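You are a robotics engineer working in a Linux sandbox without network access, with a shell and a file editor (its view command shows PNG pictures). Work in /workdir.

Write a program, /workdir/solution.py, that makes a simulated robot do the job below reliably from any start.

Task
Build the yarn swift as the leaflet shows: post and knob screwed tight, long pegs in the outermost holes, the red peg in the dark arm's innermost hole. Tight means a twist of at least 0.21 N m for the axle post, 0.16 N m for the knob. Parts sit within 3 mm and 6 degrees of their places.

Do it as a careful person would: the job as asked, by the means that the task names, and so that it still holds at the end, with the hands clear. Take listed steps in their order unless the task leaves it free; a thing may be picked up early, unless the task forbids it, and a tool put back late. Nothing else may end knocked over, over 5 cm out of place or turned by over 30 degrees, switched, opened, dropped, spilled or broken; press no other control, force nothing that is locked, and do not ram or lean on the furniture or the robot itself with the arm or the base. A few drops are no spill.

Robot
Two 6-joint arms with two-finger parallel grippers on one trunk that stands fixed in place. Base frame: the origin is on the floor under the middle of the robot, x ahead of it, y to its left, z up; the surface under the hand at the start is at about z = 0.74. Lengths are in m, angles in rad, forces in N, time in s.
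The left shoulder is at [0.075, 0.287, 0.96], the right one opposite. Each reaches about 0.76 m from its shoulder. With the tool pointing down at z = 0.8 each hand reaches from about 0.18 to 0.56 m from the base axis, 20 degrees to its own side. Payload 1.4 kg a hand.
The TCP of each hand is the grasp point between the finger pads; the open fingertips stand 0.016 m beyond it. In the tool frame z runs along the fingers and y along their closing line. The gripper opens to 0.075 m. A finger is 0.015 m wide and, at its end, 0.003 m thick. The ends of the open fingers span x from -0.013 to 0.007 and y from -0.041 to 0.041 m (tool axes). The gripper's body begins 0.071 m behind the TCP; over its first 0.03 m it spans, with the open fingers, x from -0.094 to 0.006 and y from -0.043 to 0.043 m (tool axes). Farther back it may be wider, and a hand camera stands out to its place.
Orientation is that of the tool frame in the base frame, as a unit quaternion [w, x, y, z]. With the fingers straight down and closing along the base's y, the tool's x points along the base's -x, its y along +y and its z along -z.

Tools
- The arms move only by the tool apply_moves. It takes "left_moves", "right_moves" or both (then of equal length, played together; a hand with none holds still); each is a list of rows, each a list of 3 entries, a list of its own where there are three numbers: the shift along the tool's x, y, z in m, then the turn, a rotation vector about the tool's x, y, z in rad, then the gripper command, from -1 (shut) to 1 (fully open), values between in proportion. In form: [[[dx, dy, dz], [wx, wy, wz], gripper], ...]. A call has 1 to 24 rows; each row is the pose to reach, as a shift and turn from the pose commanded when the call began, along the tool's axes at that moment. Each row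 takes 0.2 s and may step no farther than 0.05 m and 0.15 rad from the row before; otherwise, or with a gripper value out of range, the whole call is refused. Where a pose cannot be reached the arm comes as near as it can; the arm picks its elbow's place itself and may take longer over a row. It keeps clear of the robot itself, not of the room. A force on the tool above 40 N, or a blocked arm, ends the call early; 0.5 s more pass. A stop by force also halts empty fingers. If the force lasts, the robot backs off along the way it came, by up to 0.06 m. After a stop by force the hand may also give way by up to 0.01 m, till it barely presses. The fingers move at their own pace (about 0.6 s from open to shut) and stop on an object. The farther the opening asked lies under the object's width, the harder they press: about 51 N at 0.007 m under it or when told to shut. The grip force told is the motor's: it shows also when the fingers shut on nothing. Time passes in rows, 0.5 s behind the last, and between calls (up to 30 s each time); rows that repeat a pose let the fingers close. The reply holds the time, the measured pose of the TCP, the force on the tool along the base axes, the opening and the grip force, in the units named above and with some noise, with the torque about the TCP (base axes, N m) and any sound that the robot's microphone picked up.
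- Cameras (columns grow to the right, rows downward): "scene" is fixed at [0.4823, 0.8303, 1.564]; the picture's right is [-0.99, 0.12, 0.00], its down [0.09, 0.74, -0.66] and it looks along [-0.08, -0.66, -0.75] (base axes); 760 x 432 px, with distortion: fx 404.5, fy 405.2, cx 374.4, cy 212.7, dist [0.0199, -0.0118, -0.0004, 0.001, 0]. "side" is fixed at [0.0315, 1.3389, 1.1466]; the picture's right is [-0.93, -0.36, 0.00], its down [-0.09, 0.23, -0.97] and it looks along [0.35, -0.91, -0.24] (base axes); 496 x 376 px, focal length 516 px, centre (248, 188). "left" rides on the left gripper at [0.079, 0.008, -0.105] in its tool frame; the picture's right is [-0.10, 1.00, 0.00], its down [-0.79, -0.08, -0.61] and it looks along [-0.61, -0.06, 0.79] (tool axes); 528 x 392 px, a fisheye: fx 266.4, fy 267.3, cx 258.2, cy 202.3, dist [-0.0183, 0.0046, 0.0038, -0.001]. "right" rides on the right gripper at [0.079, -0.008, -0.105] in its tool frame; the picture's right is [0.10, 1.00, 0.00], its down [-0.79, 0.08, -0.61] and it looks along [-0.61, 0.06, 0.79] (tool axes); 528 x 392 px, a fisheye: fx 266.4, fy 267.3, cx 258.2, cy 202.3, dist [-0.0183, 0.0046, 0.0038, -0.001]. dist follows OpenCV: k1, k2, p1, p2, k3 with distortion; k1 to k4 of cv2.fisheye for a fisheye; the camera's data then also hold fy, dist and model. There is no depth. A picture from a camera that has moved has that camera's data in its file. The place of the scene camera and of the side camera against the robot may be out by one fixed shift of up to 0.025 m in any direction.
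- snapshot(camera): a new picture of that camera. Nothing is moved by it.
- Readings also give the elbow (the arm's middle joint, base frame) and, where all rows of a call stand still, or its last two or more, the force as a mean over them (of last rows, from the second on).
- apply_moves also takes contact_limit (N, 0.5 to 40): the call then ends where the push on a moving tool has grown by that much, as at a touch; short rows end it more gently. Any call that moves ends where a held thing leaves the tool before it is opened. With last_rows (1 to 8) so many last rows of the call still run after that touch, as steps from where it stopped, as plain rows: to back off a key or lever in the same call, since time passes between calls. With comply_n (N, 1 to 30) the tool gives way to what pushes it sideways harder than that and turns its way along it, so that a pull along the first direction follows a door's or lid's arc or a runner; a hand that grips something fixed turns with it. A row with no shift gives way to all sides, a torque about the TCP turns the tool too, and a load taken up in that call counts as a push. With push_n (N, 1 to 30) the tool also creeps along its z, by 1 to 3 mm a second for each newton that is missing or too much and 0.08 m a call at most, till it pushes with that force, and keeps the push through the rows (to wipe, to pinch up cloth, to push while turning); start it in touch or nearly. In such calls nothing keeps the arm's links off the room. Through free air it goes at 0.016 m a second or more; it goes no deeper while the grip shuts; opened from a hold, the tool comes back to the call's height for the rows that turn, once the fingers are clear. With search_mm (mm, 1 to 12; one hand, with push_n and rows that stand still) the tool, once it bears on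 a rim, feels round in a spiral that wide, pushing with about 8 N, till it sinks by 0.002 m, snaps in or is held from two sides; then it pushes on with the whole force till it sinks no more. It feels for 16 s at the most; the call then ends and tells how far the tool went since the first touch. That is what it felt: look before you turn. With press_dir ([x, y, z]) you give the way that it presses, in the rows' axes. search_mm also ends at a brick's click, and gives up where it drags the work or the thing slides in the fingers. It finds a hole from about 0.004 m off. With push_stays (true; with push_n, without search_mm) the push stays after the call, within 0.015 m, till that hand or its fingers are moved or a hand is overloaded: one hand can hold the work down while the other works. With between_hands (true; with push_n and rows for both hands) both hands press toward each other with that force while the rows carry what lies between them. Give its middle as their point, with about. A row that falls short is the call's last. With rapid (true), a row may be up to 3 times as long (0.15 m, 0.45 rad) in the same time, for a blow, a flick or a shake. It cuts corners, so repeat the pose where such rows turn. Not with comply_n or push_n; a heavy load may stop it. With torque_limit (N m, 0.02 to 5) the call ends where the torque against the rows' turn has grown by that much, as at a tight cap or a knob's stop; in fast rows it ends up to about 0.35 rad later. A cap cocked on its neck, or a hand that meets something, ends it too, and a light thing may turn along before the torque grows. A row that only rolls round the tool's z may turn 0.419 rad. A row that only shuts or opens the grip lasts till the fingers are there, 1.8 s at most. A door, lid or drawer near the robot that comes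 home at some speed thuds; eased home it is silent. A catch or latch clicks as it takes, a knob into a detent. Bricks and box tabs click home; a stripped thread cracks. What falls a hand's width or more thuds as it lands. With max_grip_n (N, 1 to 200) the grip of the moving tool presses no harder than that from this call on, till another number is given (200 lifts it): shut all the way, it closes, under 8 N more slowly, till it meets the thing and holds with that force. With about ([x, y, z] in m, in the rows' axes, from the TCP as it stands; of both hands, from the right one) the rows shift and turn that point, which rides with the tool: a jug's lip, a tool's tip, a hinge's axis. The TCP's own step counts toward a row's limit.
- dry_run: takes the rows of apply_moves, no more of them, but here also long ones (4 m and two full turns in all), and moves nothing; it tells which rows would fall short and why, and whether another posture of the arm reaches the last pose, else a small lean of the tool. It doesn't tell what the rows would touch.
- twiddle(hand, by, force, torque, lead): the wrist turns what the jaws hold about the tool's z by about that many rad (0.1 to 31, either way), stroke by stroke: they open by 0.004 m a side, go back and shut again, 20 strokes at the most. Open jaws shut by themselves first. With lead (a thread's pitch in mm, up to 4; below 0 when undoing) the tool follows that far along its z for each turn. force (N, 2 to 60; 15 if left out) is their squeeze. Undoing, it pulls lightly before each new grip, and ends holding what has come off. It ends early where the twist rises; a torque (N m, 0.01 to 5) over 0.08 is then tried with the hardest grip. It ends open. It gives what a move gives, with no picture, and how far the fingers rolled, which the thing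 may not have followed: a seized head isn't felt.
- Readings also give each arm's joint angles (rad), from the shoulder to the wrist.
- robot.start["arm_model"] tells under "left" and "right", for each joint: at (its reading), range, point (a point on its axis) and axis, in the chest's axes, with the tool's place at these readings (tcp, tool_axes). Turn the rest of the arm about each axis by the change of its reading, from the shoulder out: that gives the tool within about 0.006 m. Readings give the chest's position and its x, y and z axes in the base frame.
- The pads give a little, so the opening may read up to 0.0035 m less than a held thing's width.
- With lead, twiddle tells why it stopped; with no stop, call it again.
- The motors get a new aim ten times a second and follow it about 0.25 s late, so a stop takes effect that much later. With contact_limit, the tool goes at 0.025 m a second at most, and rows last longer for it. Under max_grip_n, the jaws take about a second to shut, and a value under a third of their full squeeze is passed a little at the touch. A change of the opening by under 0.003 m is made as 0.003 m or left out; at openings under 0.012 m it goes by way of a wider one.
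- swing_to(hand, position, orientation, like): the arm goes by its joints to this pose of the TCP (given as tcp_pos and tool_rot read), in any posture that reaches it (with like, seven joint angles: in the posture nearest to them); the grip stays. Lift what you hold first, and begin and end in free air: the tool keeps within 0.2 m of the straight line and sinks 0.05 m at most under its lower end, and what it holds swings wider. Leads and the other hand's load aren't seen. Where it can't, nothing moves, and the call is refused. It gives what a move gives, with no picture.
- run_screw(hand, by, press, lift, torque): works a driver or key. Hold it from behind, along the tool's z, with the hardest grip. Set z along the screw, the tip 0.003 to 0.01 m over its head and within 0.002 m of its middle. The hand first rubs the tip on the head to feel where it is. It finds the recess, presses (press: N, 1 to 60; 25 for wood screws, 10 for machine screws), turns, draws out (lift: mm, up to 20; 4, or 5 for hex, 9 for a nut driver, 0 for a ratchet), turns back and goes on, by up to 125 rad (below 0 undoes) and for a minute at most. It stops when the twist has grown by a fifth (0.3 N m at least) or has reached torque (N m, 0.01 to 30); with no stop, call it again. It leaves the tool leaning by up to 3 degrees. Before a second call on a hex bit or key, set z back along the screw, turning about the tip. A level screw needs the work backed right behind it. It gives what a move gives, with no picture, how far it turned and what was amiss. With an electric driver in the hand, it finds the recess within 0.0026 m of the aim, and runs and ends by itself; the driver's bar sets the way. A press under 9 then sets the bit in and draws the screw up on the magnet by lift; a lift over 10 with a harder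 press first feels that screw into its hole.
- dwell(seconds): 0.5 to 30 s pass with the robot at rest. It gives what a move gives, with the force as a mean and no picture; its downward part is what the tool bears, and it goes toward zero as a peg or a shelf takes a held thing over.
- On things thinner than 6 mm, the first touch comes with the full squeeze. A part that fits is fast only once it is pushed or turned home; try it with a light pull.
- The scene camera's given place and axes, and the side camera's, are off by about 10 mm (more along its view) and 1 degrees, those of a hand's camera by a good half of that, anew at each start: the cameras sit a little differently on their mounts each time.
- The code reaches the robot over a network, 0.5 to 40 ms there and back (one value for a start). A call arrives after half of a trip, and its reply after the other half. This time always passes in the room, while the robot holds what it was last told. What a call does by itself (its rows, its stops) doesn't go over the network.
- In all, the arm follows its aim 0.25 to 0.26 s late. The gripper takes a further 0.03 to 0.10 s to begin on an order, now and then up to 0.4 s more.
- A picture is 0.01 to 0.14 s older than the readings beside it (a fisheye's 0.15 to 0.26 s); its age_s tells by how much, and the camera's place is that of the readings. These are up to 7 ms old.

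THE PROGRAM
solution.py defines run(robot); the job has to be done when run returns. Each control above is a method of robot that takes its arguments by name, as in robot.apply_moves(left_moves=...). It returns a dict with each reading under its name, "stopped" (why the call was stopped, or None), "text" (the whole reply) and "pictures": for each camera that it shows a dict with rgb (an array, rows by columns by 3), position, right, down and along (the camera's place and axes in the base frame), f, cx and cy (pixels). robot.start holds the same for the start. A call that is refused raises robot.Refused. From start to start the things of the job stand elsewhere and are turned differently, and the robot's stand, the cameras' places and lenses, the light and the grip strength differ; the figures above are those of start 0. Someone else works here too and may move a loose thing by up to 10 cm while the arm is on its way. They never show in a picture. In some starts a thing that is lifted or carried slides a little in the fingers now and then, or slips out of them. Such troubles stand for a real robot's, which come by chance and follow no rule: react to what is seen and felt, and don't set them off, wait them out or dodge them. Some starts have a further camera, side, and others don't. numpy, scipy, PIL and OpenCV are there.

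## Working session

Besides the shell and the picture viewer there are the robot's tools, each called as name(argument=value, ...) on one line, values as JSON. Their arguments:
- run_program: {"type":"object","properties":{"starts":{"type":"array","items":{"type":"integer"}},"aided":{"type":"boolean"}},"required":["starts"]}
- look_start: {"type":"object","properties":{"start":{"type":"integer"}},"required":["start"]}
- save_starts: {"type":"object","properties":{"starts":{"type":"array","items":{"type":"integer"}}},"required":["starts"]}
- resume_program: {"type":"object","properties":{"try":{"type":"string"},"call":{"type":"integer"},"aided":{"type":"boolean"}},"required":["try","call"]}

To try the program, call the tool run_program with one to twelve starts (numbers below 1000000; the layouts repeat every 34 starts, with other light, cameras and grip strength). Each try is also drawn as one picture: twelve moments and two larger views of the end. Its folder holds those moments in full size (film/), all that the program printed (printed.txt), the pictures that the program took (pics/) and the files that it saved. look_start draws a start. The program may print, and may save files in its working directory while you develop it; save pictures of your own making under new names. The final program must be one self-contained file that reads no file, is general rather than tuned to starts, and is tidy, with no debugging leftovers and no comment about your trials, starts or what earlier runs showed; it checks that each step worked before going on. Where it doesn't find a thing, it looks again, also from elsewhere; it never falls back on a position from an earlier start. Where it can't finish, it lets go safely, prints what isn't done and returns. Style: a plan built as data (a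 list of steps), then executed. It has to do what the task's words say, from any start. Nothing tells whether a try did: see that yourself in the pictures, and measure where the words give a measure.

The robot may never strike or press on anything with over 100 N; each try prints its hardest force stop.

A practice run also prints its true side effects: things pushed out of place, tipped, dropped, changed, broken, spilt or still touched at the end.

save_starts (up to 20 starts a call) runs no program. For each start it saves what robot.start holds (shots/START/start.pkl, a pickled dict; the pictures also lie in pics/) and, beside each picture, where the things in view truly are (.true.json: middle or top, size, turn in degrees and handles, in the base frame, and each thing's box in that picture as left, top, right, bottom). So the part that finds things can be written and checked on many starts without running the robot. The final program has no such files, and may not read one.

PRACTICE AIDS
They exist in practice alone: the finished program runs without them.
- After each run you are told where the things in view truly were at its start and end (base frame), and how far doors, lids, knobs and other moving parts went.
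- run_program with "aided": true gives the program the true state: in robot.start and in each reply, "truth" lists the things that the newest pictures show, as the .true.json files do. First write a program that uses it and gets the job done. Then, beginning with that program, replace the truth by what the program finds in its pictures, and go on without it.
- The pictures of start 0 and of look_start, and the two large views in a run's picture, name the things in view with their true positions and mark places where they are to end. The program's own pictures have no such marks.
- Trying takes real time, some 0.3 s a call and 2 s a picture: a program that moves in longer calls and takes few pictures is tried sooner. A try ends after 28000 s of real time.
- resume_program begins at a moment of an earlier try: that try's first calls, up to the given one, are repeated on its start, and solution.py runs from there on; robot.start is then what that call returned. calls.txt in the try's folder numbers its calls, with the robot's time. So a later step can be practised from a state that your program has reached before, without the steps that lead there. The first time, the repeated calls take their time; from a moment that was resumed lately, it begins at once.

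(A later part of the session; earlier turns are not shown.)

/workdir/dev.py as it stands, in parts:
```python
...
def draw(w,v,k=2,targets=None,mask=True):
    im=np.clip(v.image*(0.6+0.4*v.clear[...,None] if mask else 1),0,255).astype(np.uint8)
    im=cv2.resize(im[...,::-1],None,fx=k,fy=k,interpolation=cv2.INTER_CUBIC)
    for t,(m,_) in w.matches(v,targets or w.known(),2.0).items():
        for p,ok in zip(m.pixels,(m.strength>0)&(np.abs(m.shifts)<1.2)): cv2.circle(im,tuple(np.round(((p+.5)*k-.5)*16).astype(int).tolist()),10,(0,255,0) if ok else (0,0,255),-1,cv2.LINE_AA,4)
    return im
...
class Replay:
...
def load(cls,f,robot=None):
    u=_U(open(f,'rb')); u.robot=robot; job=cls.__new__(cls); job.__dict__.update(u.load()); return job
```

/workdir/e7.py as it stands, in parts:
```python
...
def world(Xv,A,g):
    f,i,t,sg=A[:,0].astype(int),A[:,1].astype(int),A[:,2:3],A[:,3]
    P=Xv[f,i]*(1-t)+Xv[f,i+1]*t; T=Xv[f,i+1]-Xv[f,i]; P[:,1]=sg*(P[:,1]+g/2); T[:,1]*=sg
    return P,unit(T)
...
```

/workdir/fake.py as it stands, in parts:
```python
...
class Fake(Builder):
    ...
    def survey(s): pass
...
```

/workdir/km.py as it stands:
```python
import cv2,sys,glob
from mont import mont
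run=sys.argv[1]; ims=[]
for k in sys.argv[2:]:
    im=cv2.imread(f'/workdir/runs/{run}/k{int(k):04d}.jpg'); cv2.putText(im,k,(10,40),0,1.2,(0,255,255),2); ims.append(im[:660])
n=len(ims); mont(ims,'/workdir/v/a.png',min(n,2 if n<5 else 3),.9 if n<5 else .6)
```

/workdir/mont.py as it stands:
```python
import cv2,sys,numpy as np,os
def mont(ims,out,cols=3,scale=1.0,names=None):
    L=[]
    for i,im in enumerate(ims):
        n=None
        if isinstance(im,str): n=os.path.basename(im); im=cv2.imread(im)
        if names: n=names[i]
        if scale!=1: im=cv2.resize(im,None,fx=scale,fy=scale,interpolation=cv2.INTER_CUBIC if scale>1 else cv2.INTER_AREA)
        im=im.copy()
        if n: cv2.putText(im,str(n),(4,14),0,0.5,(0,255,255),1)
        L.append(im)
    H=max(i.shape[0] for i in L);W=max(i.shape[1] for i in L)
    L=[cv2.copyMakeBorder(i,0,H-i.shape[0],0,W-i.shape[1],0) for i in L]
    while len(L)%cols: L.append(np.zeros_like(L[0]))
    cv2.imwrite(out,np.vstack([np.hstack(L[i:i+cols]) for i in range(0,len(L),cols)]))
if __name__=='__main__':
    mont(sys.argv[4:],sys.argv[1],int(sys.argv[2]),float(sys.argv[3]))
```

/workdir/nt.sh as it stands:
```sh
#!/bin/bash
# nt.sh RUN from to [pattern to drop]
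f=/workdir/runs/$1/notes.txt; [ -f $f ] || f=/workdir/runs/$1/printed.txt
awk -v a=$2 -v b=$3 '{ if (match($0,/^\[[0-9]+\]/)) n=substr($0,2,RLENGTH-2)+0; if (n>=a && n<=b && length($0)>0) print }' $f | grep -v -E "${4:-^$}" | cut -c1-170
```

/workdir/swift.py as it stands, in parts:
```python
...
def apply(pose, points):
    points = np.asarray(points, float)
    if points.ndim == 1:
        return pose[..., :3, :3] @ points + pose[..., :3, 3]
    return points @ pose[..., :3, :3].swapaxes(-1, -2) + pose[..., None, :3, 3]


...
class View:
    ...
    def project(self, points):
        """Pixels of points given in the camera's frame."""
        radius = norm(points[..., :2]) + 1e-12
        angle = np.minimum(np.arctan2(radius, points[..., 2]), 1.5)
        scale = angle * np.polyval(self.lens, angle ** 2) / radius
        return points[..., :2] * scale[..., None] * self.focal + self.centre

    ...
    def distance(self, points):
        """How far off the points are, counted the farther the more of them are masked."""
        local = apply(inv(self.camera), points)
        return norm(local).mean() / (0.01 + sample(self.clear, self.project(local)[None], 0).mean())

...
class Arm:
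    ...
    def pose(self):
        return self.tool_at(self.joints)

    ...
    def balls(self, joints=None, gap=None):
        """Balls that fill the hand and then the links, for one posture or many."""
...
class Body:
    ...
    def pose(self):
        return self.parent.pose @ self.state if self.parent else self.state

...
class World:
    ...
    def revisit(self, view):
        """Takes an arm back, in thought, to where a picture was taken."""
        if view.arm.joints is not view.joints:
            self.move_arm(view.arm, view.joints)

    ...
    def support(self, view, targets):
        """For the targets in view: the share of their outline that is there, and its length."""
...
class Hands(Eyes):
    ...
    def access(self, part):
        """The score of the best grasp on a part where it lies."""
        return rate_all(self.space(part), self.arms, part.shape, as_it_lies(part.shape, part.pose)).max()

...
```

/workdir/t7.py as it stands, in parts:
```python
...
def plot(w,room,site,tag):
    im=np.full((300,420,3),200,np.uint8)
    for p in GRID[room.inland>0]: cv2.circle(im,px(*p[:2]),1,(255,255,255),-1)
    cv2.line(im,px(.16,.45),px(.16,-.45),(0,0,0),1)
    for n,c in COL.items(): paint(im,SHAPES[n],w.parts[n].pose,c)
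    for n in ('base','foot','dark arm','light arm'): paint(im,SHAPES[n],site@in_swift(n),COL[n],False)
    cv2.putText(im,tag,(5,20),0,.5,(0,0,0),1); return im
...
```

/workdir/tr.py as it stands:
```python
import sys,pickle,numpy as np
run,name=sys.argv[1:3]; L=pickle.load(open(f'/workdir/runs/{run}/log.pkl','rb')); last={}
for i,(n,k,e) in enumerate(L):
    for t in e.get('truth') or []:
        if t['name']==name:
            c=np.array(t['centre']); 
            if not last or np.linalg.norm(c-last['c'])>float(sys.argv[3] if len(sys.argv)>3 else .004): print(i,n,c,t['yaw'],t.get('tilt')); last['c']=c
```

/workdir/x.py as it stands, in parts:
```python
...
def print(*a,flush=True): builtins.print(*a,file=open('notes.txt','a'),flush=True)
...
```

```bash
cd /workdir; ./nt.sh 027_start2 0 400 'held|lower' | head -60; ./nt.sh 027_start24 150 230 'held|lower' | head -50
```

```text
MARK s1 call 28
MARK s2 call 28
MARK s3 call 28
[28] hop base left [-0.004 -0.     0.019] 3.142 [0.395 0.14  0.74 ]
[32] ASTRAY base [[  0.36 151.09]] [0.  0.8] [0.458 0.159 0.74 ]
[32]    -> [0.458 0.159 0.74 ]
[44] ASTRAY base [[  0.92 158.48]] [0.   0.87] [0.396 0.14  0.74 ]
[44]    -> [0.396 0.141 0.74 ]
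MARK s4 call 44
[44] hop foot right [-0.064  0.     0.02 ] 2.618 [0.396 0.141 0.74 ]
[67] seat foot [-0.   0.   0.2  0.   0.1 -0.2] True [  0.94 139.18]
MARK s5 call 67
[67] TROUBLE screw the axle post tight : no hand can take the post there
[70] STOP None ["right hand out of reach, approached as far as the arm can: row 9 (row 9: the arm can't take that pose from this posture; short by 0.006 m and 0.0 rad)", 
[70] TROUBLE screw the axle post tight : no hand can take the post there
[74] TROUBLE screw the axle post tight : no hand can take the post there
[77] STOP None ['right hand out of reach, approached as far as the arm can: row 7 (row 7: joint 4 at its end (1 is at the shoulder); short by 0.006 m and 0.0 rad)', "righ
[77] TROUBLE screw the axle post tight : no hand can take the post there
[80] STOP None ['right hand out of reach, approached as far as the arm can: row 4 (row 4: joint 4 at its end (1 is at the shoulder); short by 0.006 m and 0.0 rad)', "righ
[80] TROUBLE screw the axle post tight : no hand can take the post there
[83] STOP None ['right hand out of reach, approached as far as the arm can: row 4 (row 4: joint 4 at its end (1 is at the shoulder); short by 0.006 m and 0.0 rad)', "righ
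[83] TROUBLE screw the axle post tight : no hand can take the post there
[86] STOP None ['right hand out of reach, approached as far as the arm can: row 3 (row 3: joint 4 at its end (1 is at the shoulder); short by 0.006 m and 0.0 rad)', "righ
GAVE UP screw the axle post tight
[87] STOP None ['right hand out of reach, approached as far as the arm can: row 8 (row 8: joint 4 at its end (1 is at the shoulder); short by 0.024 m and 0.122 rad)', "ri
[151] hop post left [-0.    -0.     0.033] 3.142 [0.393 0.247 0.764]
[160] TROUBLE screw the axle post tight : the left arm was stopped on its way
[166] hop post left [-0.006  0.     0.027] 1.571 [ 0.264 -0.096  0.755]
[168] ASTRAY post [[ 0.23 57.08]] [0. 1.] [ 0.278 -0.02   0.755]
[168]    -> [ 0.278 -0.02   0.755]
[170] ASTRAY post [[ 0.14 58.01]] [0. 1.] [ 0.278 -0.02   0.755]
[170]    -> [ 0.279 -0.021  0.755]
[173] TROUBLE screw the axle post tight : the fingers missed the post
[176] ASTRAY post [[ 0.04 55.86]] [0.01 1.  ] [ 0.279 -0.021  0.755]
[176]    -> [ 0.283 -0.011  0.755]
[177] hop post left [-0.006  0.     0.027] 1.571 [ 0.264 -0.096  0.755]
[179] ASTRAY post [[ 0.12 57.26]] [0. 1.] [ 0.283 -0.011  0.755]
[179]    -> [ 0.284 -0.004  0.755]
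[181] ASTRAY post [[ 0.22 58.14]] [0. 1.] [ 0.284 -0.004  0.755]
[181]    -> [ 0.286 -0.003  0.755]
[184] TROUBLE screw the axle post tight : the fingers missed the post
[187] ASTRAY post [[ 0.23 55.93]] [0. 1.] [ 0.286 -0.003  0.755]
[187]    -> [ 0.286 -0.003  0.755]
[188] hop post left [-0.006  0.     0.027] 1.571 [ 0.264 -0.096  0.755]
[190] ASTRAY post [[ 0.24 56.89]] [0. 1.] [ 0.286 -0.003  0.755]
[190]    -> [0.289 0.005 0.755]
[192] ASTRAY post [[ 0.17 57.93]] [0. 1.] [0.289 0.005 0.755]
[192]    -> [0.29  0.009 0.755]
[192] TROUBLE screw the axle post tight : the post has moved
[195] ASTRAY post [[ 0.24 54.05]] [0. 1.] [0.29  0.008 0.755]
[195]    -> [0.29  0.009 0.755]
[196] hop post left [-0.006  0.     0.029] 1.833 [ 0.264 -0.096  0.755]
[198] ASTRAY post [[ 0.2  54.74]] [0. 1.] [0.29  0.009 0.755]
[198]    -> [0.29  0.009 0.755]
[200] ASTRAY post [[ 0.2  55.97]] [0. 1.] [0.29  0.009 0.755]
[200]    -> [0.29  0.009 0.755]
[203] TROUBLE screw the axle post tight : the fingers missed the post
[206] ASTRAY post [[ 0.   53.29]] [0.86 1.  ] [0.29  0.009 0.755]
[206]    -> None
[210] hop post left [-0.006  0.     0.029] 1.833 [ 0.264 -0.056  0.755]
[216] ASTRAY knob [[ 0.32 28.87]] [0.03 1.  ] [0.22  0.125 0.74 ]
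[216]    -> [0.22  0.125 0.74 ]
[228] hop post left [-0.004 -0.     0.031] 2.356 [ 0.28 -0.04  0.74]
```

```bash
cd /workdir; export OMP_NUM_THREADS=1; ls runs/027_start24 | grep -E 'k01[5-7]'; python3 tr.py 027_start24 'axle post' | sed -n 8,24p; python3 km.py 027_start24 $(ls runs/027_start24 | grep -E 'k01(6|70)' | sed 's/k0//;s/.jpg//')
```

```text
k0151.jpg
k0154.jpg
k0156.jpg
k0163.jpg
k0166.jpg
k0168.jpg
k0170.jpg
k0176.jpg
k0179.jpg
145 apply_moves [ 0.289 -0.039  0.847] 22.0 2
147 apply_moves [ 0.289 -0.038  0.8  ] 22.0 1
148 apply_moves [ 0.288 -0.038  0.787] 22.0 0
160 apply_moves [ 0.286 -0.033  0.792] 18.0 1
161 apply_moves [ 0.285 -0.032  0.787] 18.0 0
173 apply_moves [ 0.291 -0.014  0.787] 78.0 0
184 apply_moves [ 0.295 -0.002  0.787] 93.0 0
203 apply_moves [0.329 0.089 0.755] -49.0 90
220 apply_moves [0.328 0.09  0.79 ] -50.0 90
222 apply_moves [ 0.307 -0.017  0.795] -44.0 90
224 apply_moves [ 0.307 -0.018  0.768] -44.0 90
225 apply_moves [ 0.308 -0.019  0.755] -44.0 90
236 apply_moves [ 0.307 -0.018  0.786] -45.0 90
238 apply_moves [0.256 0.01  0.818] 89.0 57
239 apply_moves [ 0.287 -0.038  0.846] 162.0 1
241 apply_moves [ 0.288 -0.036  0.8  ] 162.0 1
242 apply_moves [ 0.29  -0.037  0.787] 162.0 0
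```

View /workdir/v/a.png

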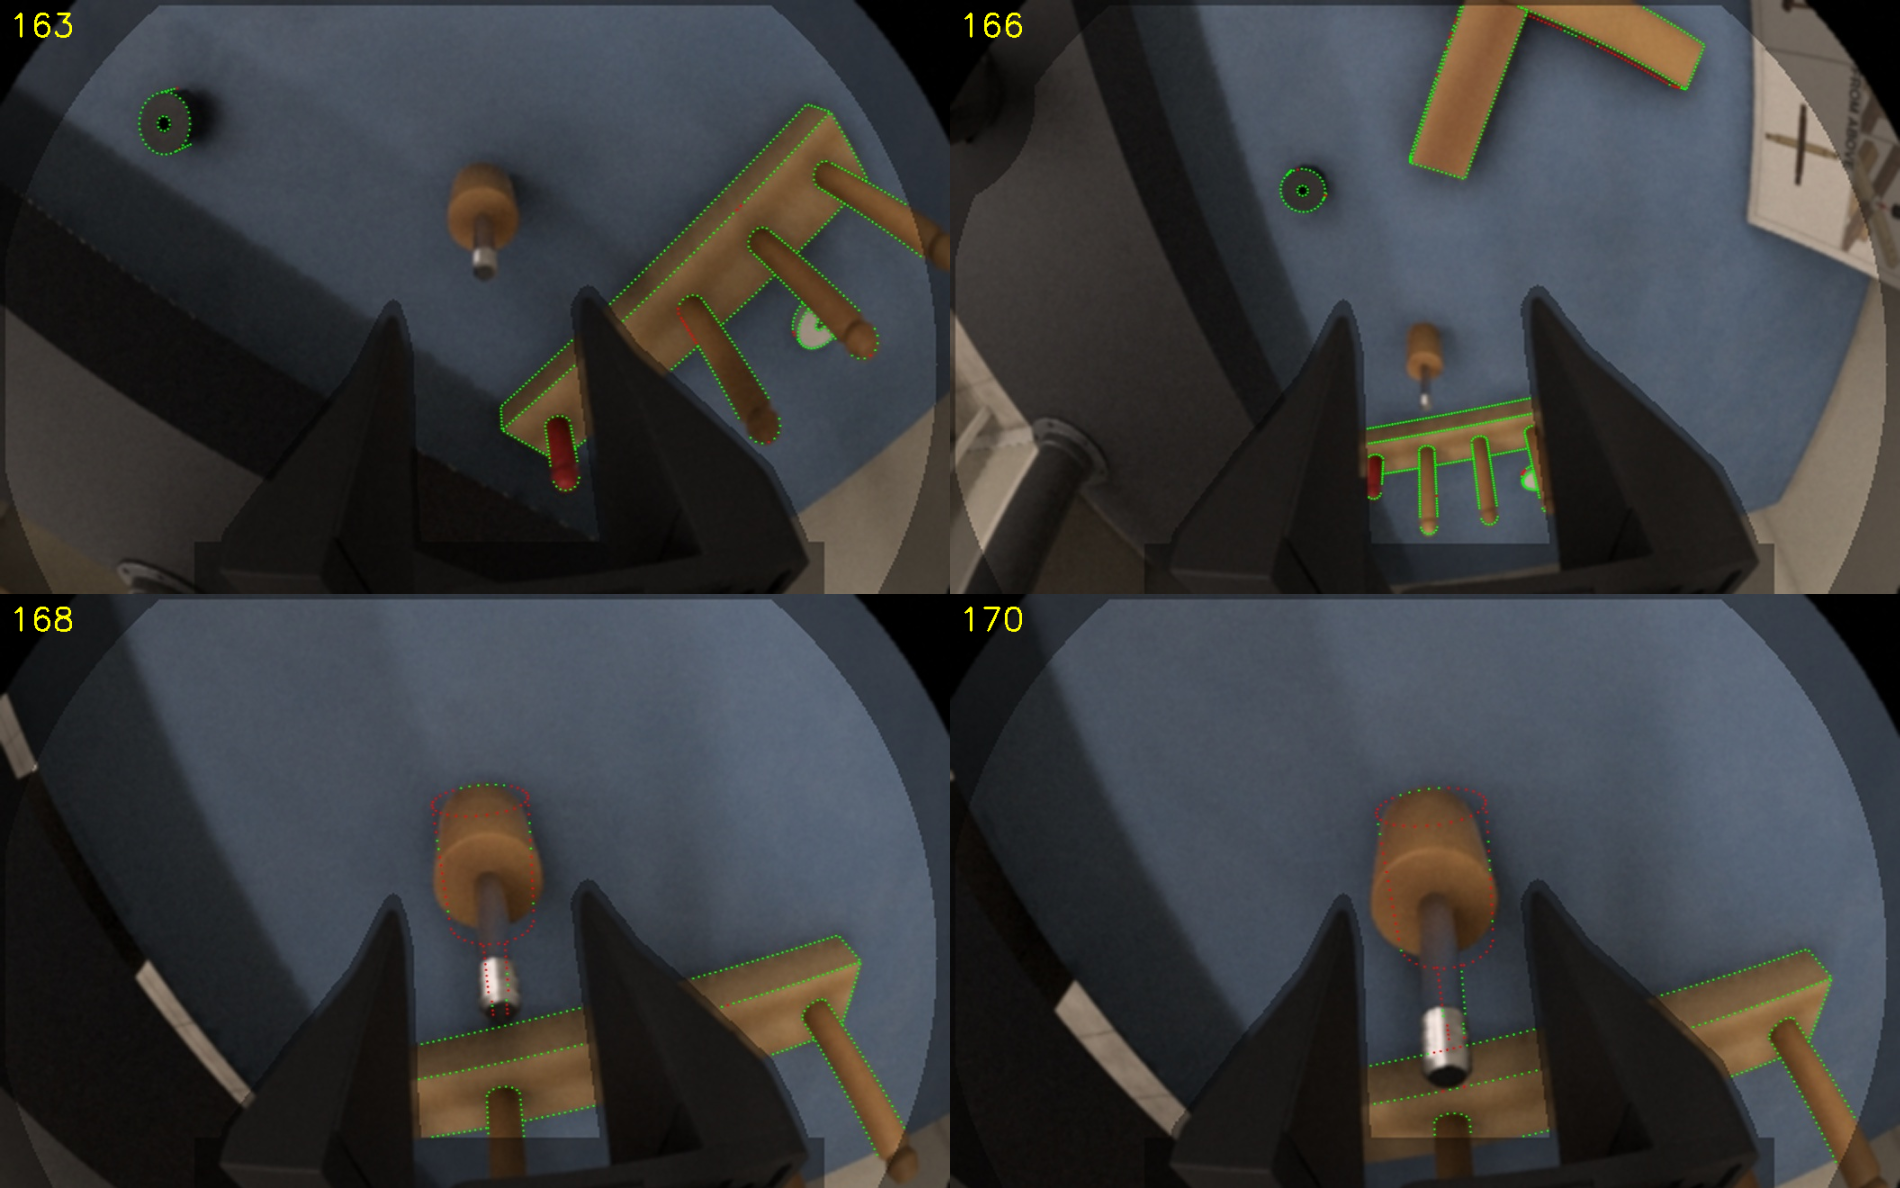

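```bash
cd /workdir; for s in 6 9 14 16 21 27 28; do echo "== $s"; grep -E 'ASTRAY|TROUBLE' runs/027_start$s/notes.txt | cut -c1-90 | head -14; done
```

```text
== 6
[165] ASTRAY base [[  0.98 124.53]] [0.  0.6] [0.395 0.141 0.74 ]
[175] ASTRAY base [[  0.78 125.39]] [0.  0.6] [0.395 0.142 0.74 ]
[195] ASTRAY base [[  0.89 123.42]] [0.  0.6] [0.393 0.141 0.74 ]
[205] ASTRAY base [[  0.12 124.47]] [0.  0.6] [0.391 0.141 0.74 ]
[578] ASTRAY dark arm [[  0.32 110.31]] [0.   0.54] [0.382 0.138 0.817]
[593] ASTRAY dark arm [[  0.44 120.91]] [0.   0.62] [0.382 0.139 0.817]
[602] ASTRAY dark arm [[  0.57 117.93]] [0.  0.6] [0.382 0.139 0.817]
[631] ASTRAY dark arm [[  0.28 126.3 ]] [0.   0.57] [0.382 0.138 0.817]
[643] ASTRAY dark arm [[  0.22 151.67]] [0.   0.93] [0.383 0.138 0.817]
== 9
[110] ASTRAY base [[  0.52 153.3 ]] [0.  0.8] [0.417 0.17  0.74 ]
[372] TROUBLE put the dark arm on : the dark arm doesn't go in
[440] ASTRAY dark arm [[  0.47 144.63]] [0.   0.56] [0.414 0.17  0.817]
[440] ASTRAY base [[ 0.15 65.94]] [0.   0.91] [0.414 0.17  0.74 ]
[443] ASTRAY base [[ 0.27 68.98]] [0.   0.88] [0.414 0.17  0.74 ]
[451] ASTRAY base [[ 0.4  71.33]] [0.   0.87] [0.414 0.17  0.74 ]
[462] ASTRAY base [[ 0.24 68.07]] [0.   0.84] [0.414 0.17  0.74 ]
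[725] ASTRAY dark arm [[  0.22 101.14]] [0.04 0.55] [0.412 0.17  0.817]
[728] ASTRAY dark arm [[  0.18 102.83]] [0.05 0.5 ] [0.412 0.17  0.817]
[800] ASTRAY holder [[ 0.38 91.75]] [0.   0.52] [ 0.324 -0.108  0.74 ]
== 14
[76] ASTRAY base [[  0.25 149.21]] [0.   0.74] [0.298 0.24  0.74 ]
[78] ASTRAY base [[  0.25 132.72]] [0.   0.62] [0.298 0.24  0.74 ]
[91] ASTRAY base [[  0.96 143.8 ]] [0.   0.73] [0.387 0.411 0.74 ]
[488] ASTRAY base [[ 0.36 60.21]] [0.  0.8] [0.38  0.406 0.74 ]
[591] ASTRAY dark arm [[  0.08 138.39]] [0.05 0.48] [0.379 0.406 0.817]
[593] ASTRAY dark arm [[  0.1 124. ]] [0.05 0.43] [0.379 0.405 0.817]
[601] ASTRAY dark arm [[  0.25 132.89]] [0.05 0.48] [0.378 0.405 0.817]
[639] ASTRAY holder [[ 0.06 75.73]] [0.   0.32] [ 0.319 -0.167  0.74 ]
[676] ASTRAY dark arm [[ 0.13 97.99]] [0.   0.33] [0.379 0.406 0.817]
== 16
[209] ASTRAY base [[  0.43 130.14]] [0.  0.6] [0.423 0.186 0.74 ]
[582] ASTRAY base [[ 0.18 47.86]] [0.   0.93] [0.416 0.185 0.74 ]
[585] ASTRAY base [[ 0.26 46.03]] [0.   0.87] [0.416 0.185 0.74 ]
[722] ASTRAY holder [[  0.16 168.03]] [0. 1.] [ 0.502 -0.202  0.74 ]
== 21
[62] ASTRAY foot [[  0.38 104.96]] [0. 1.] [0.683 0.029 0.74 ]
[377] ASTRAY base [[ 0.54 91.61]] [0. 1.] [0.392 0.125 0.74 ]
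[380] ASTRAY base [[ 0.72 88.92]] [0. 1.] [0.392 0.125 0.74 ]
[387] ASTRAY base [[ 0.74 88.23]] [0.  0.9] [0.392 0.124 0.74 ]
[585] ASTRAY dark arm [[  0.91 146.48]] [0.   0.76] [0.391 0.124 0.817]
[588] ASTRAY dark arm [[  0.45 143.18]] [0.   0.71] [0.391 0.123 0.817]
[613] ASTRAY dark arm [[  0.2  124.95]] [0.   0.56] [0.391 0.125 0.817]
[627] ASTRAY dark arm [[  0.86 153.13]] [0.   0.76] [0.391 0.124 0.817]
[627] ASTRAY base [[ 0.28 57.22]] [0. 1.] [0.391 0.123 0.74 ]
[630] ASTRAY dark arm [[  0.89 147.61]] [0.   0.71] [0.391 0.124 0.817]
[630] ASTRAY base [[ 0.28 53.32]] [0. 1.] [0.39  0.124 0.74 ]
[643] ASTRAY base [[ 0.26 56.1 ]] [0. 1.] [0.391 0.124 0.74 ]
[744] ASTRAY base [[ 0.15 55.31]] [0.   0.43] [0.391 0.125 0.74 ]
== 27
[57] ASTRAY base [[  0.55 172.85]] [0.  0.8] [0.43  0.321 0.74 ]
[59] ASTRAY base [[  0.18 144.36]] [0.   0.78] [0.43  0.321 0.74 ]
[119] ASTRAY post [[ 0.18 20.81]] [0. 1.] [0.313 0.399 0.795]
[147] ASTRAY washer 2 [[ 0.18 41.9 ]] [0.01 1.  ] [0.562 0.143 0.74 ]
[210] ASTRAY base [[  0.23 137.69]] [0.   0.63] [0.392 0.169 0.74 ]
[245] TROUBLE put the dark arm on : the left arm was stopped on its way
[311] ASTRAY base [[ 0.29 93.7 ]] [0.   0.77] [0.392 0.168 0.74 ]
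[480] ASTRAY dark arm [[ 1.   74.88]] [0.   0.42] [0.389 0.168 0.817]
[483] ASTRAY dark arm [[ 1.   75.38]] [0.   0.34] [0.389 0.168 0.817]
[495] ASTRAY dark arm [[ 0.76 45.72]] [0.   0.29] [0.389 0.168 0.817]
[549] ASTRAY base [[  0.9  106.31]] [0. 1.] [0.389 0.168 0.74 ]
[552] ASTRAY base [[  0.66 136.62]] [0. 1.] [0.39  0.167 0.74 ]
[562] ASTRAY base [[  0.85 127.  ]] [0. 1.] [0.39  0.168 0.74 ]
== 28
[32] ASTRAY base [[  0.18 148.88]] [0.  0.8] [0.422 0.293 0.74 ]
[44] ASTRAY base [[  0.65 157.13]] [0.  0.8] [0.396 0.155 0.74 ]
[500] ASTRAY dark arm [[  0.1  124.22]] [0.   0.67] [0.384 0.153 0.817]
[502] ASTRAY dark arm [[  0.04 122.05]] [0.   0.61] [0.384 0.153 0.817]
[510] ASTRAY dark arm [[  0.28 123.48]] [0.   0.67] [0.383 0.153 0.817]
[553] ASTRAY dark arm [[ 0.21 96.39]] [0.  0.4] [0.382 0.153 0.817]
[608] ASTRAY dark arm [[  0.18 150.75]] [0.   0.69] [0.383 0.153 0.817]
[629] ASTRAY holder [[  0.09 146.55]] [0. 1.] [ 0.459 -0.166  0.74 ]
[671] ASTRAY base [] [0.   0.73] [0.384 0.15  0.74 ]
```

```bash
cd /workdir; export OMP_NUM_THREADS=1; cat t11.py; cat src/g_space.py | sed -n 1,110p
```

```text
from fake import *
import swift
ims=[]
for s in map(int,sys.argv[1:]):
    j=one(s); im=plot(j.world,j.room,j.site,str(s)); ims.append(im)
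    for n,p in j.parts.items():
        if p.parent is None and apply(p.pose,p.shape.balls[:,:3])[:,0].mean()<.25 or p.parent in j.arms: print('    ',n,p.pose[:3,3],'axis',p.pose[:3,2 if p.shape.round else 0],p.parent and p.parent.name)
mont(ims,'v/a.png',4,1.1)


# ---------------------------------------------------------------- free space and paths

FINGERS = 2 * len(FINGER_BALLS)
TRANSIT_MARGIN = 0.025
# How far the leaflet leans back, at least, for its height.
LEAFLET_SLOPE = 0.4
# The robot keeps its hands, as it reads them, this far from its shelf.
SHELF_GUARD = 0.016
# How far the hand goes for a radian of each joint, roughly.
JOINT_REACH = np.array([0.5, 0.5, 0.4, 0.25, 0.25, 0.2])


class Room:
    """Where the table's top was seen. What lies beyond it counts as wall or leaflet."""

    def __init__(self):
        self.table = np.zeros(GRID.shape[:2], bool)
        self.map_edges()

    def add(self, view):
        blue, = from_above(view, 0, view.likeness(BLUE))
        self.table |= ndimage.binary_opening(blue > 0.5, iterations=2)

    def map_edges(self, parts=()):
        table = self.table.copy()
        for part in parts:
            for solid in part.shape.solids:
                table |= distance_to(apply(inv(part.pose), GRID + 0.008 * Z), solid) < 0.012
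        table = ndimage.binary_fill_holes(ndimage.binary_closing(table, iterations=4))
        x, y = GRID[..., 0], GRID[..., 1]
        near = (x < 0.5) & (y > -0.38) & (y < 0.58) | (x < 0.32) & (y > -0.42) & (y < 0.7)
        hull = cv2.convexHull(cv2.findNonZero(np.uint8(table | near)))
        self.inland, self.to_leaflet, self.to_wall = (
            CELL * ndimage.distance_transform_edt(area)
            for area in (table, table | near, cv2.fillPoly(np.uint8(0 * near), [hull], 1)))

    def may_be_table(self, point):
        return not self.table.any() or self.read(self.to_leaflet, point) > 0

    def around(self, points):
        foot = points - LEAFLET_SLOPE * np.clip(points[..., 2:] - TABLE, 0, 0.3) * X
        return np.minimum(self.read(self.to_wall, points), self.read(self.to_leaflet, foot))

    @staticmethod
    def read(distances, points):
        cells = ((points[..., :2] - GRID[0, 0, :2]) / CELL).round().astype(int)
        cells = np.clip(cells, 0, np.subtract(distances.shape, 1))
        return distances[cells[..., 0], cells[..., 1]]


class Space:
    """All that an arm and its load have to keep clear of."""

    def __init__(self, room, parts, postures=()):
        self.room, self.things = room, [(part.shape, part.pose) for part in parts]
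        self.arm_balls = {arm.side: arm.balls(joints) for arm, joints in postures}

    def around(self, balls, enough=0.06):
        """Distance of each ball from the parts, the robot's trunk and the room."""
        centres, radii = balls[..., :3], balls[..., 3]
        distance = np.min([distance_to(centres, SHELF), distance_to(centres, MAST), self.room.around(centres)], 0)
        for shape, pose in self.things:
            local = apply(inv(pose), centres)
            near = distance_to(local, shape.bounds) < np.minimum(distance, radii + enough)
            for solid in shape.solids if near.any() else ():
                distance[near] = np.minimum(distance[near], distance_to(local[near], solid))
        return np.minimum(distance - radii, enough)

    def clearance(self, arm, joints, gap=None, load=None, grazing=0.0):
        """Least distance to anything, for each posture. The fingers may graze the table."""
        balls = arm.balls(joints, gap)
        moving, own, hand = balls[:, :-4], balls[:, -4:], balls[:, :-len(LINK_BALLS)]
        if load:
            held = apply(arm.tool_at(joints) @ load.local, load.shape.balls[:, :3])
            held = np.concatenate([held, 0 * held[..., :1] + load.shape.balls[:, 3:]], -1)
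            moving, hand = np.concatenate([moving, held], 1), np.concatenate([hand, held], 1)
        height = moving[..., 2] - moving[..., 3] - TABLE
        height[:, :FINGERS] += grazing * (height[:, :FINGERS] > -1.5 * MM)
        around = self.around(moving)
        around[:, :FINGERS] += grazing / 10
        least = [np.minimum(around, height).min(1), apart(hand, own)]
        as_read = apply(forward(arm.side, joints)[0], hand_balls(arm.gap if gap is None else gap)[:, :3])
        least.append((distance_to(as_read, SHELF) - balls[:, :as_read.shape[1], 3]).min(1) - SHELF_GUARD)
        least.append(apart(moving, self.arm_balls[-arm.side][None]) - 0.012)
        return np.min(least, 0)


def apart(balls, others):
    here, there = balls[..., :3], others[..., :3]
    squares = (here ** 2).sum(2)[..., None] + (there ** 2).sum(2)[:, None] - 2 * here @ there.swapaxes(1, 2)
    return (np.sqrt(np.abs(squares)) - balls[:, :, None, 3] - others[:, None, :, 3]).min((1, 2))


def freedom(joints, stretch):
    """The angle that is left to the nearest joint limit or to an elbow too straight to feel with."""
    limits = np.minimum(joints - LOWEST, HIGHEST - joints).min(-1)
    elbow = (np.arccos(np.clip(stretch, -1, 1)) - 0.2) / 2.5
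    return np.minimum(np.minimum(limits, elbow), 2.5 - joints[..., 2])


def through(postures, spacing=0.012):
    legs = [np.linspace(a, b, 2 + int(norm((b - a) * JOINT_REACH) / spacing))[1:]
            for a, b in zip(postures, postures[1:])]
    return np.concatenate([postures[:1]] + legs)


def find_path(space, arm, goal, gap, load, random):
    """Postures from the present one to the goal: straight, over the top, or by a detour."""
```

```bash
cd /workdir; export OMP_NUM_THREADS=1; cat fake.py | head -90; cat > q.py <<'E'
from fake import *
j=load(Job,'runs/027_start2/s5.pkl')
p=j.parts['post']; print(p.pose, j.access(p))
for n,q in j.parts.items(): print(n,q.state is not None and q.pose[:3,3], q.parent and q.parent.name)
im=plot(j.world,j.room,j.site,'2'); mont([im],'v/a.png',1,1.6)
E
python3 q.py
```

```text
"""kinematic dry run of the whole plan on a layout's truth"""
from t7 import *
import traceback
def real(run):
    j=load(Builder,f'runs/{run}/s1.pkl'); return j.world,j.room
def arg(a): return int(a) if a.isdigit() else a
class Fake(Builder):
    def __init__(s,start,verbose=False):
        s.world,s.room=fake(start) if isinstance(start,int) else real(start); s.arms,s.parts=list(s.world.arms.values()),s.world.parts
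        s.aims,s.openings,s.shut={},dict.fromkeys(s.arms,FULL_GAP),set(); s.site,s.holes,s.sought,s.holder_home=None,{},[],None; s.seats={'outermost':OUTER_SEATS}; s.v=verbose; s.log=[]; s.reply={}; s.worst=1
        for a in s.arms: s.resync(a)
    def survey(s): pass
    def find_inner_hole(s): s.seats['innermost']=INNER_SEATS[:1]
    def drag(s,p,u): s.pd=dragged(p,None if u.pinched else apply(p.pose@u.touch,FINGERTIP),u.shift)[-1]; super().drag(p,u)
    def find_missing(s,views):
        for p in s.parts.values():
            if p.state is None: p.state=s.pd
    def note(s,*w):
        if w[0] in('hop','aside','sweep','holes','drag'): s.log.append(w)
        if s.v and w[0] not in('lower','press','seat','down','dragged'): print(*w)
    def reading(s,a,n): return np.zeros(3)
    def look(s,a): return None
    def verdict(s,v,p): return True
    def confirm(s,p,seat):
        t=heading(inv(seat.local)@p.local); p.state=seat.local@frame(axes=spins(2,0 if p.shape.round else t-wrap(t,PI)))
    def grips(s,a,p): return True
    def stroke(s,a,p,seat,span,w): s.log.append(('span',round(float(span),1))); return True
    def send(s,a,aims,**o):
        j,st=backward(a.side,aims); steps=inv(np.r_[[s.aims[a]],aims[:-1]])@aims
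        assert norm(steps[:,:3,3]).max()<.05 and norm(rotvec(steps)).max()<.15,'step'
        if freedom(j,st).min()<-.02: s.log.append(('LIMIT',freedom(j,st).min().round(2),traceback.extract_stack()[-3].name,traceback.extract_stack()[-4].name))
        s.world.move_arm(a,j[-1]); s.aims[a]=aims[-1]; p=s.world.held_by(a); a.gap=(p.shape.width if p else .03) if a in s.shut else s.openings[a]; return True
def press(s,force): s.rig.slide(s.arm,s.tool(0))
Fitting.bearing=lambda s:10
Fitting.press=press
def one(st,verbose=False):
    t=time.time(); j=Fake(st,verbose); ok='ok'
    for step in PLAN:
        try: getattr(j,step.action)(*step.arguments)
        except Trouble as e:
            ok=f'FAIL {step.text}: {e}'
            if verbose: traceback.print_exc()
            break
    c=lambda k:sum(w[0]==k for w in j.log)
    print(st,f'{time.time()-t:.0f}s site',j.site[:2,3].round(2),round(heading(j.site)/DEG),'hops',c('hop'),'aside',c('aside'),'drag',c('drag'),'sweeps',c('sweep'),'span',[w[1] for w in j.log if w[0]=='span'],'holes',[float(w[1][-1]) for w in j.log if w[0]=='holes'],[w for w in j.log if w[0]=='LIMIT'][:2],ok,flush=True)
    return j
if __name__=='__main__':
    if len(sys.argv)==2: one(arg(sys.argv[1]),True)
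    else:
        from multiprocessing import Pool
        def f(s): one(s)
        Pool(2).map(f,[arg(a) for a in sys.argv[1:]] or range(34),1)Traceback (most recent call last):
  File "/workdir/q.py", line 2, in <module>
    j=load(Job,'runs/027_start2/s5.pkl')
           ^^^
NameError: name 'Job' is not defined
```

View /workdir/v/a.png

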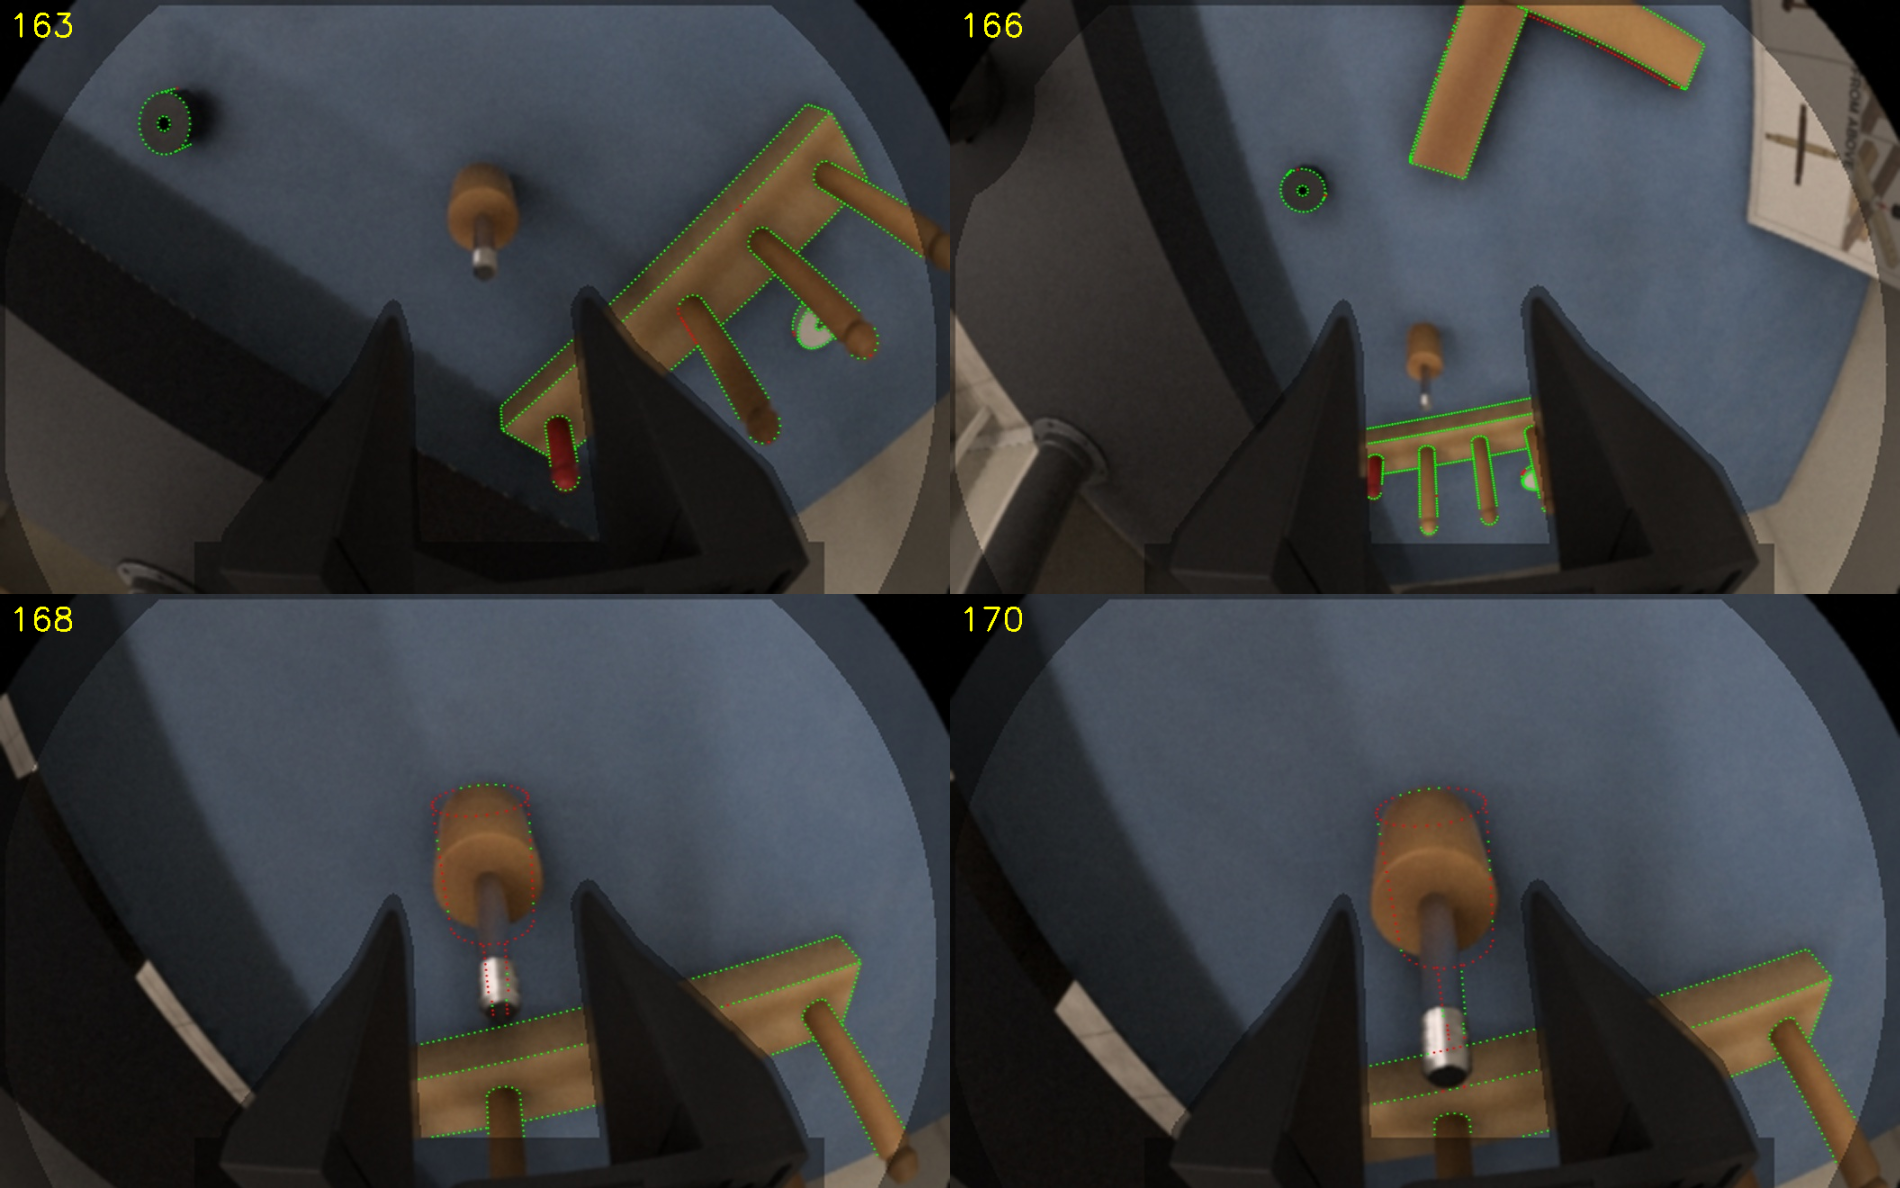

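```bash
cd /workdir; export OMP_NUM_THREADS=1; sed -i 's/load(Job/load(Builder/' q.py; python3 q.py
```

```text
[[ 0.     0.584 -0.811  0.326]
 [ 0.    -0.811 -0.584 -0.303]
 [-1.     0.    -0.     0.755]
 [ 0.     0.     0.     1.   ]] -inf
holder [ 0.423 -0.292  0.74 ] None
light arm [0.562 0.482 0.74 ] None
dark arm [0.45  0.304 0.74 ] None
base [0.396 0.142 0.74 ] None
foot [0.396 0.142 0.74 ] base
knob [ 0.363 -0.     0.74 ] None
washer 1 [0.562 0.026 0.74 ] None
washer 2 [ 0.312 -0.108  0.74 ] None
post [ 0.326 -0.303  0.755] None
red peg [ 0.317 -0.264  0.745] holder
long peg 1 [ 0.37  -0.278  0.745] holder
long peg 2 [ 0.423 -0.292  0.745] holder
long peg 3 [ 0.477 -0.305  0.745] holder
long peg 4 [ 0.53  -0.319  0.745] holder
```

View /workdir/v/a.png

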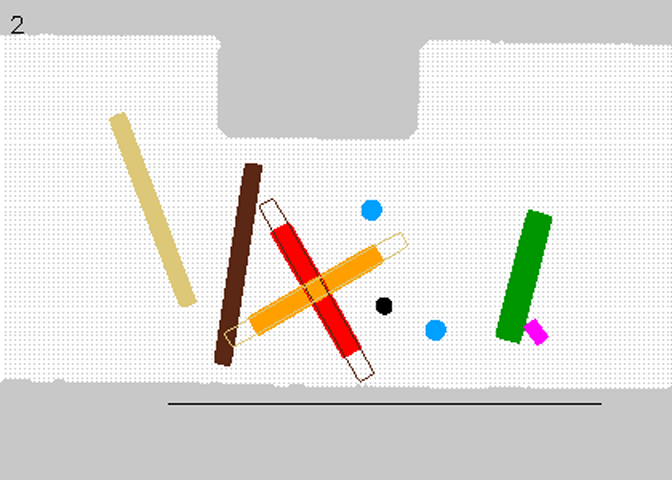

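```bash
cd /workdir; export OMP_NUM_THREADS=1; python3 tr.py 027_start2 'axle post' .001; python3 tr.py 027_start2 'peg holder' .001; cat > q.py <<'E'
from fake import *
class J(Builder):
    def picture(s,a):
        v=super().picture(a); s.vs.append(v); return v
J.vs=[]
j=J(Replay('runs/027_start2')); j.survey()
p=j.parts['post']; print(p.pose)
ims=[]
for v in sorted(J.vs,key=lambda v:v.distance(apply(p.pose,p.shape.balls[:,:3])))[:3]:
    j.world.revisit(v); im=draw(j.world,v,4); c=v.project(apply(inv(v.camera),p.pose[:3,3][None]))[0]*4; x,y=c.astype(int)
    im=cv2.copyMakeBorder(im,300,300,300,300,0); ims.append(im[y:y+600,x:x+600]); print(j.world.support(v,[p]))
mont(ims,'v/a.png',3,1)
E
python3 q.py
```

```text
0 start [ 0.305 -0.326  0.755] -53.0 90
0 start [ 0.439 -0.284  0.751] -104.0 0
[[ 0.     0.583 -0.812  0.325]
 [ 0.    -0.812 -0.583 -0.303]
 [-1.     0.    -0.     0.755]
 [ 0.     0.     0.     1.   ]]
{<swift.Body object at 0x7f5ee3042f50>: (np.float64(0.7567153002497874), np.float64(31.959510853720786))}
{<swift.Body object at 0x7f5ee3042f50>: (np.float64(0.7018015130273866), np.float64(32.22220970974827))}
{<swift.Body object at 0x7f5ee3042f50>: (np.float64(0.3948600844479764), np.float64(13.336653733189015))}
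```

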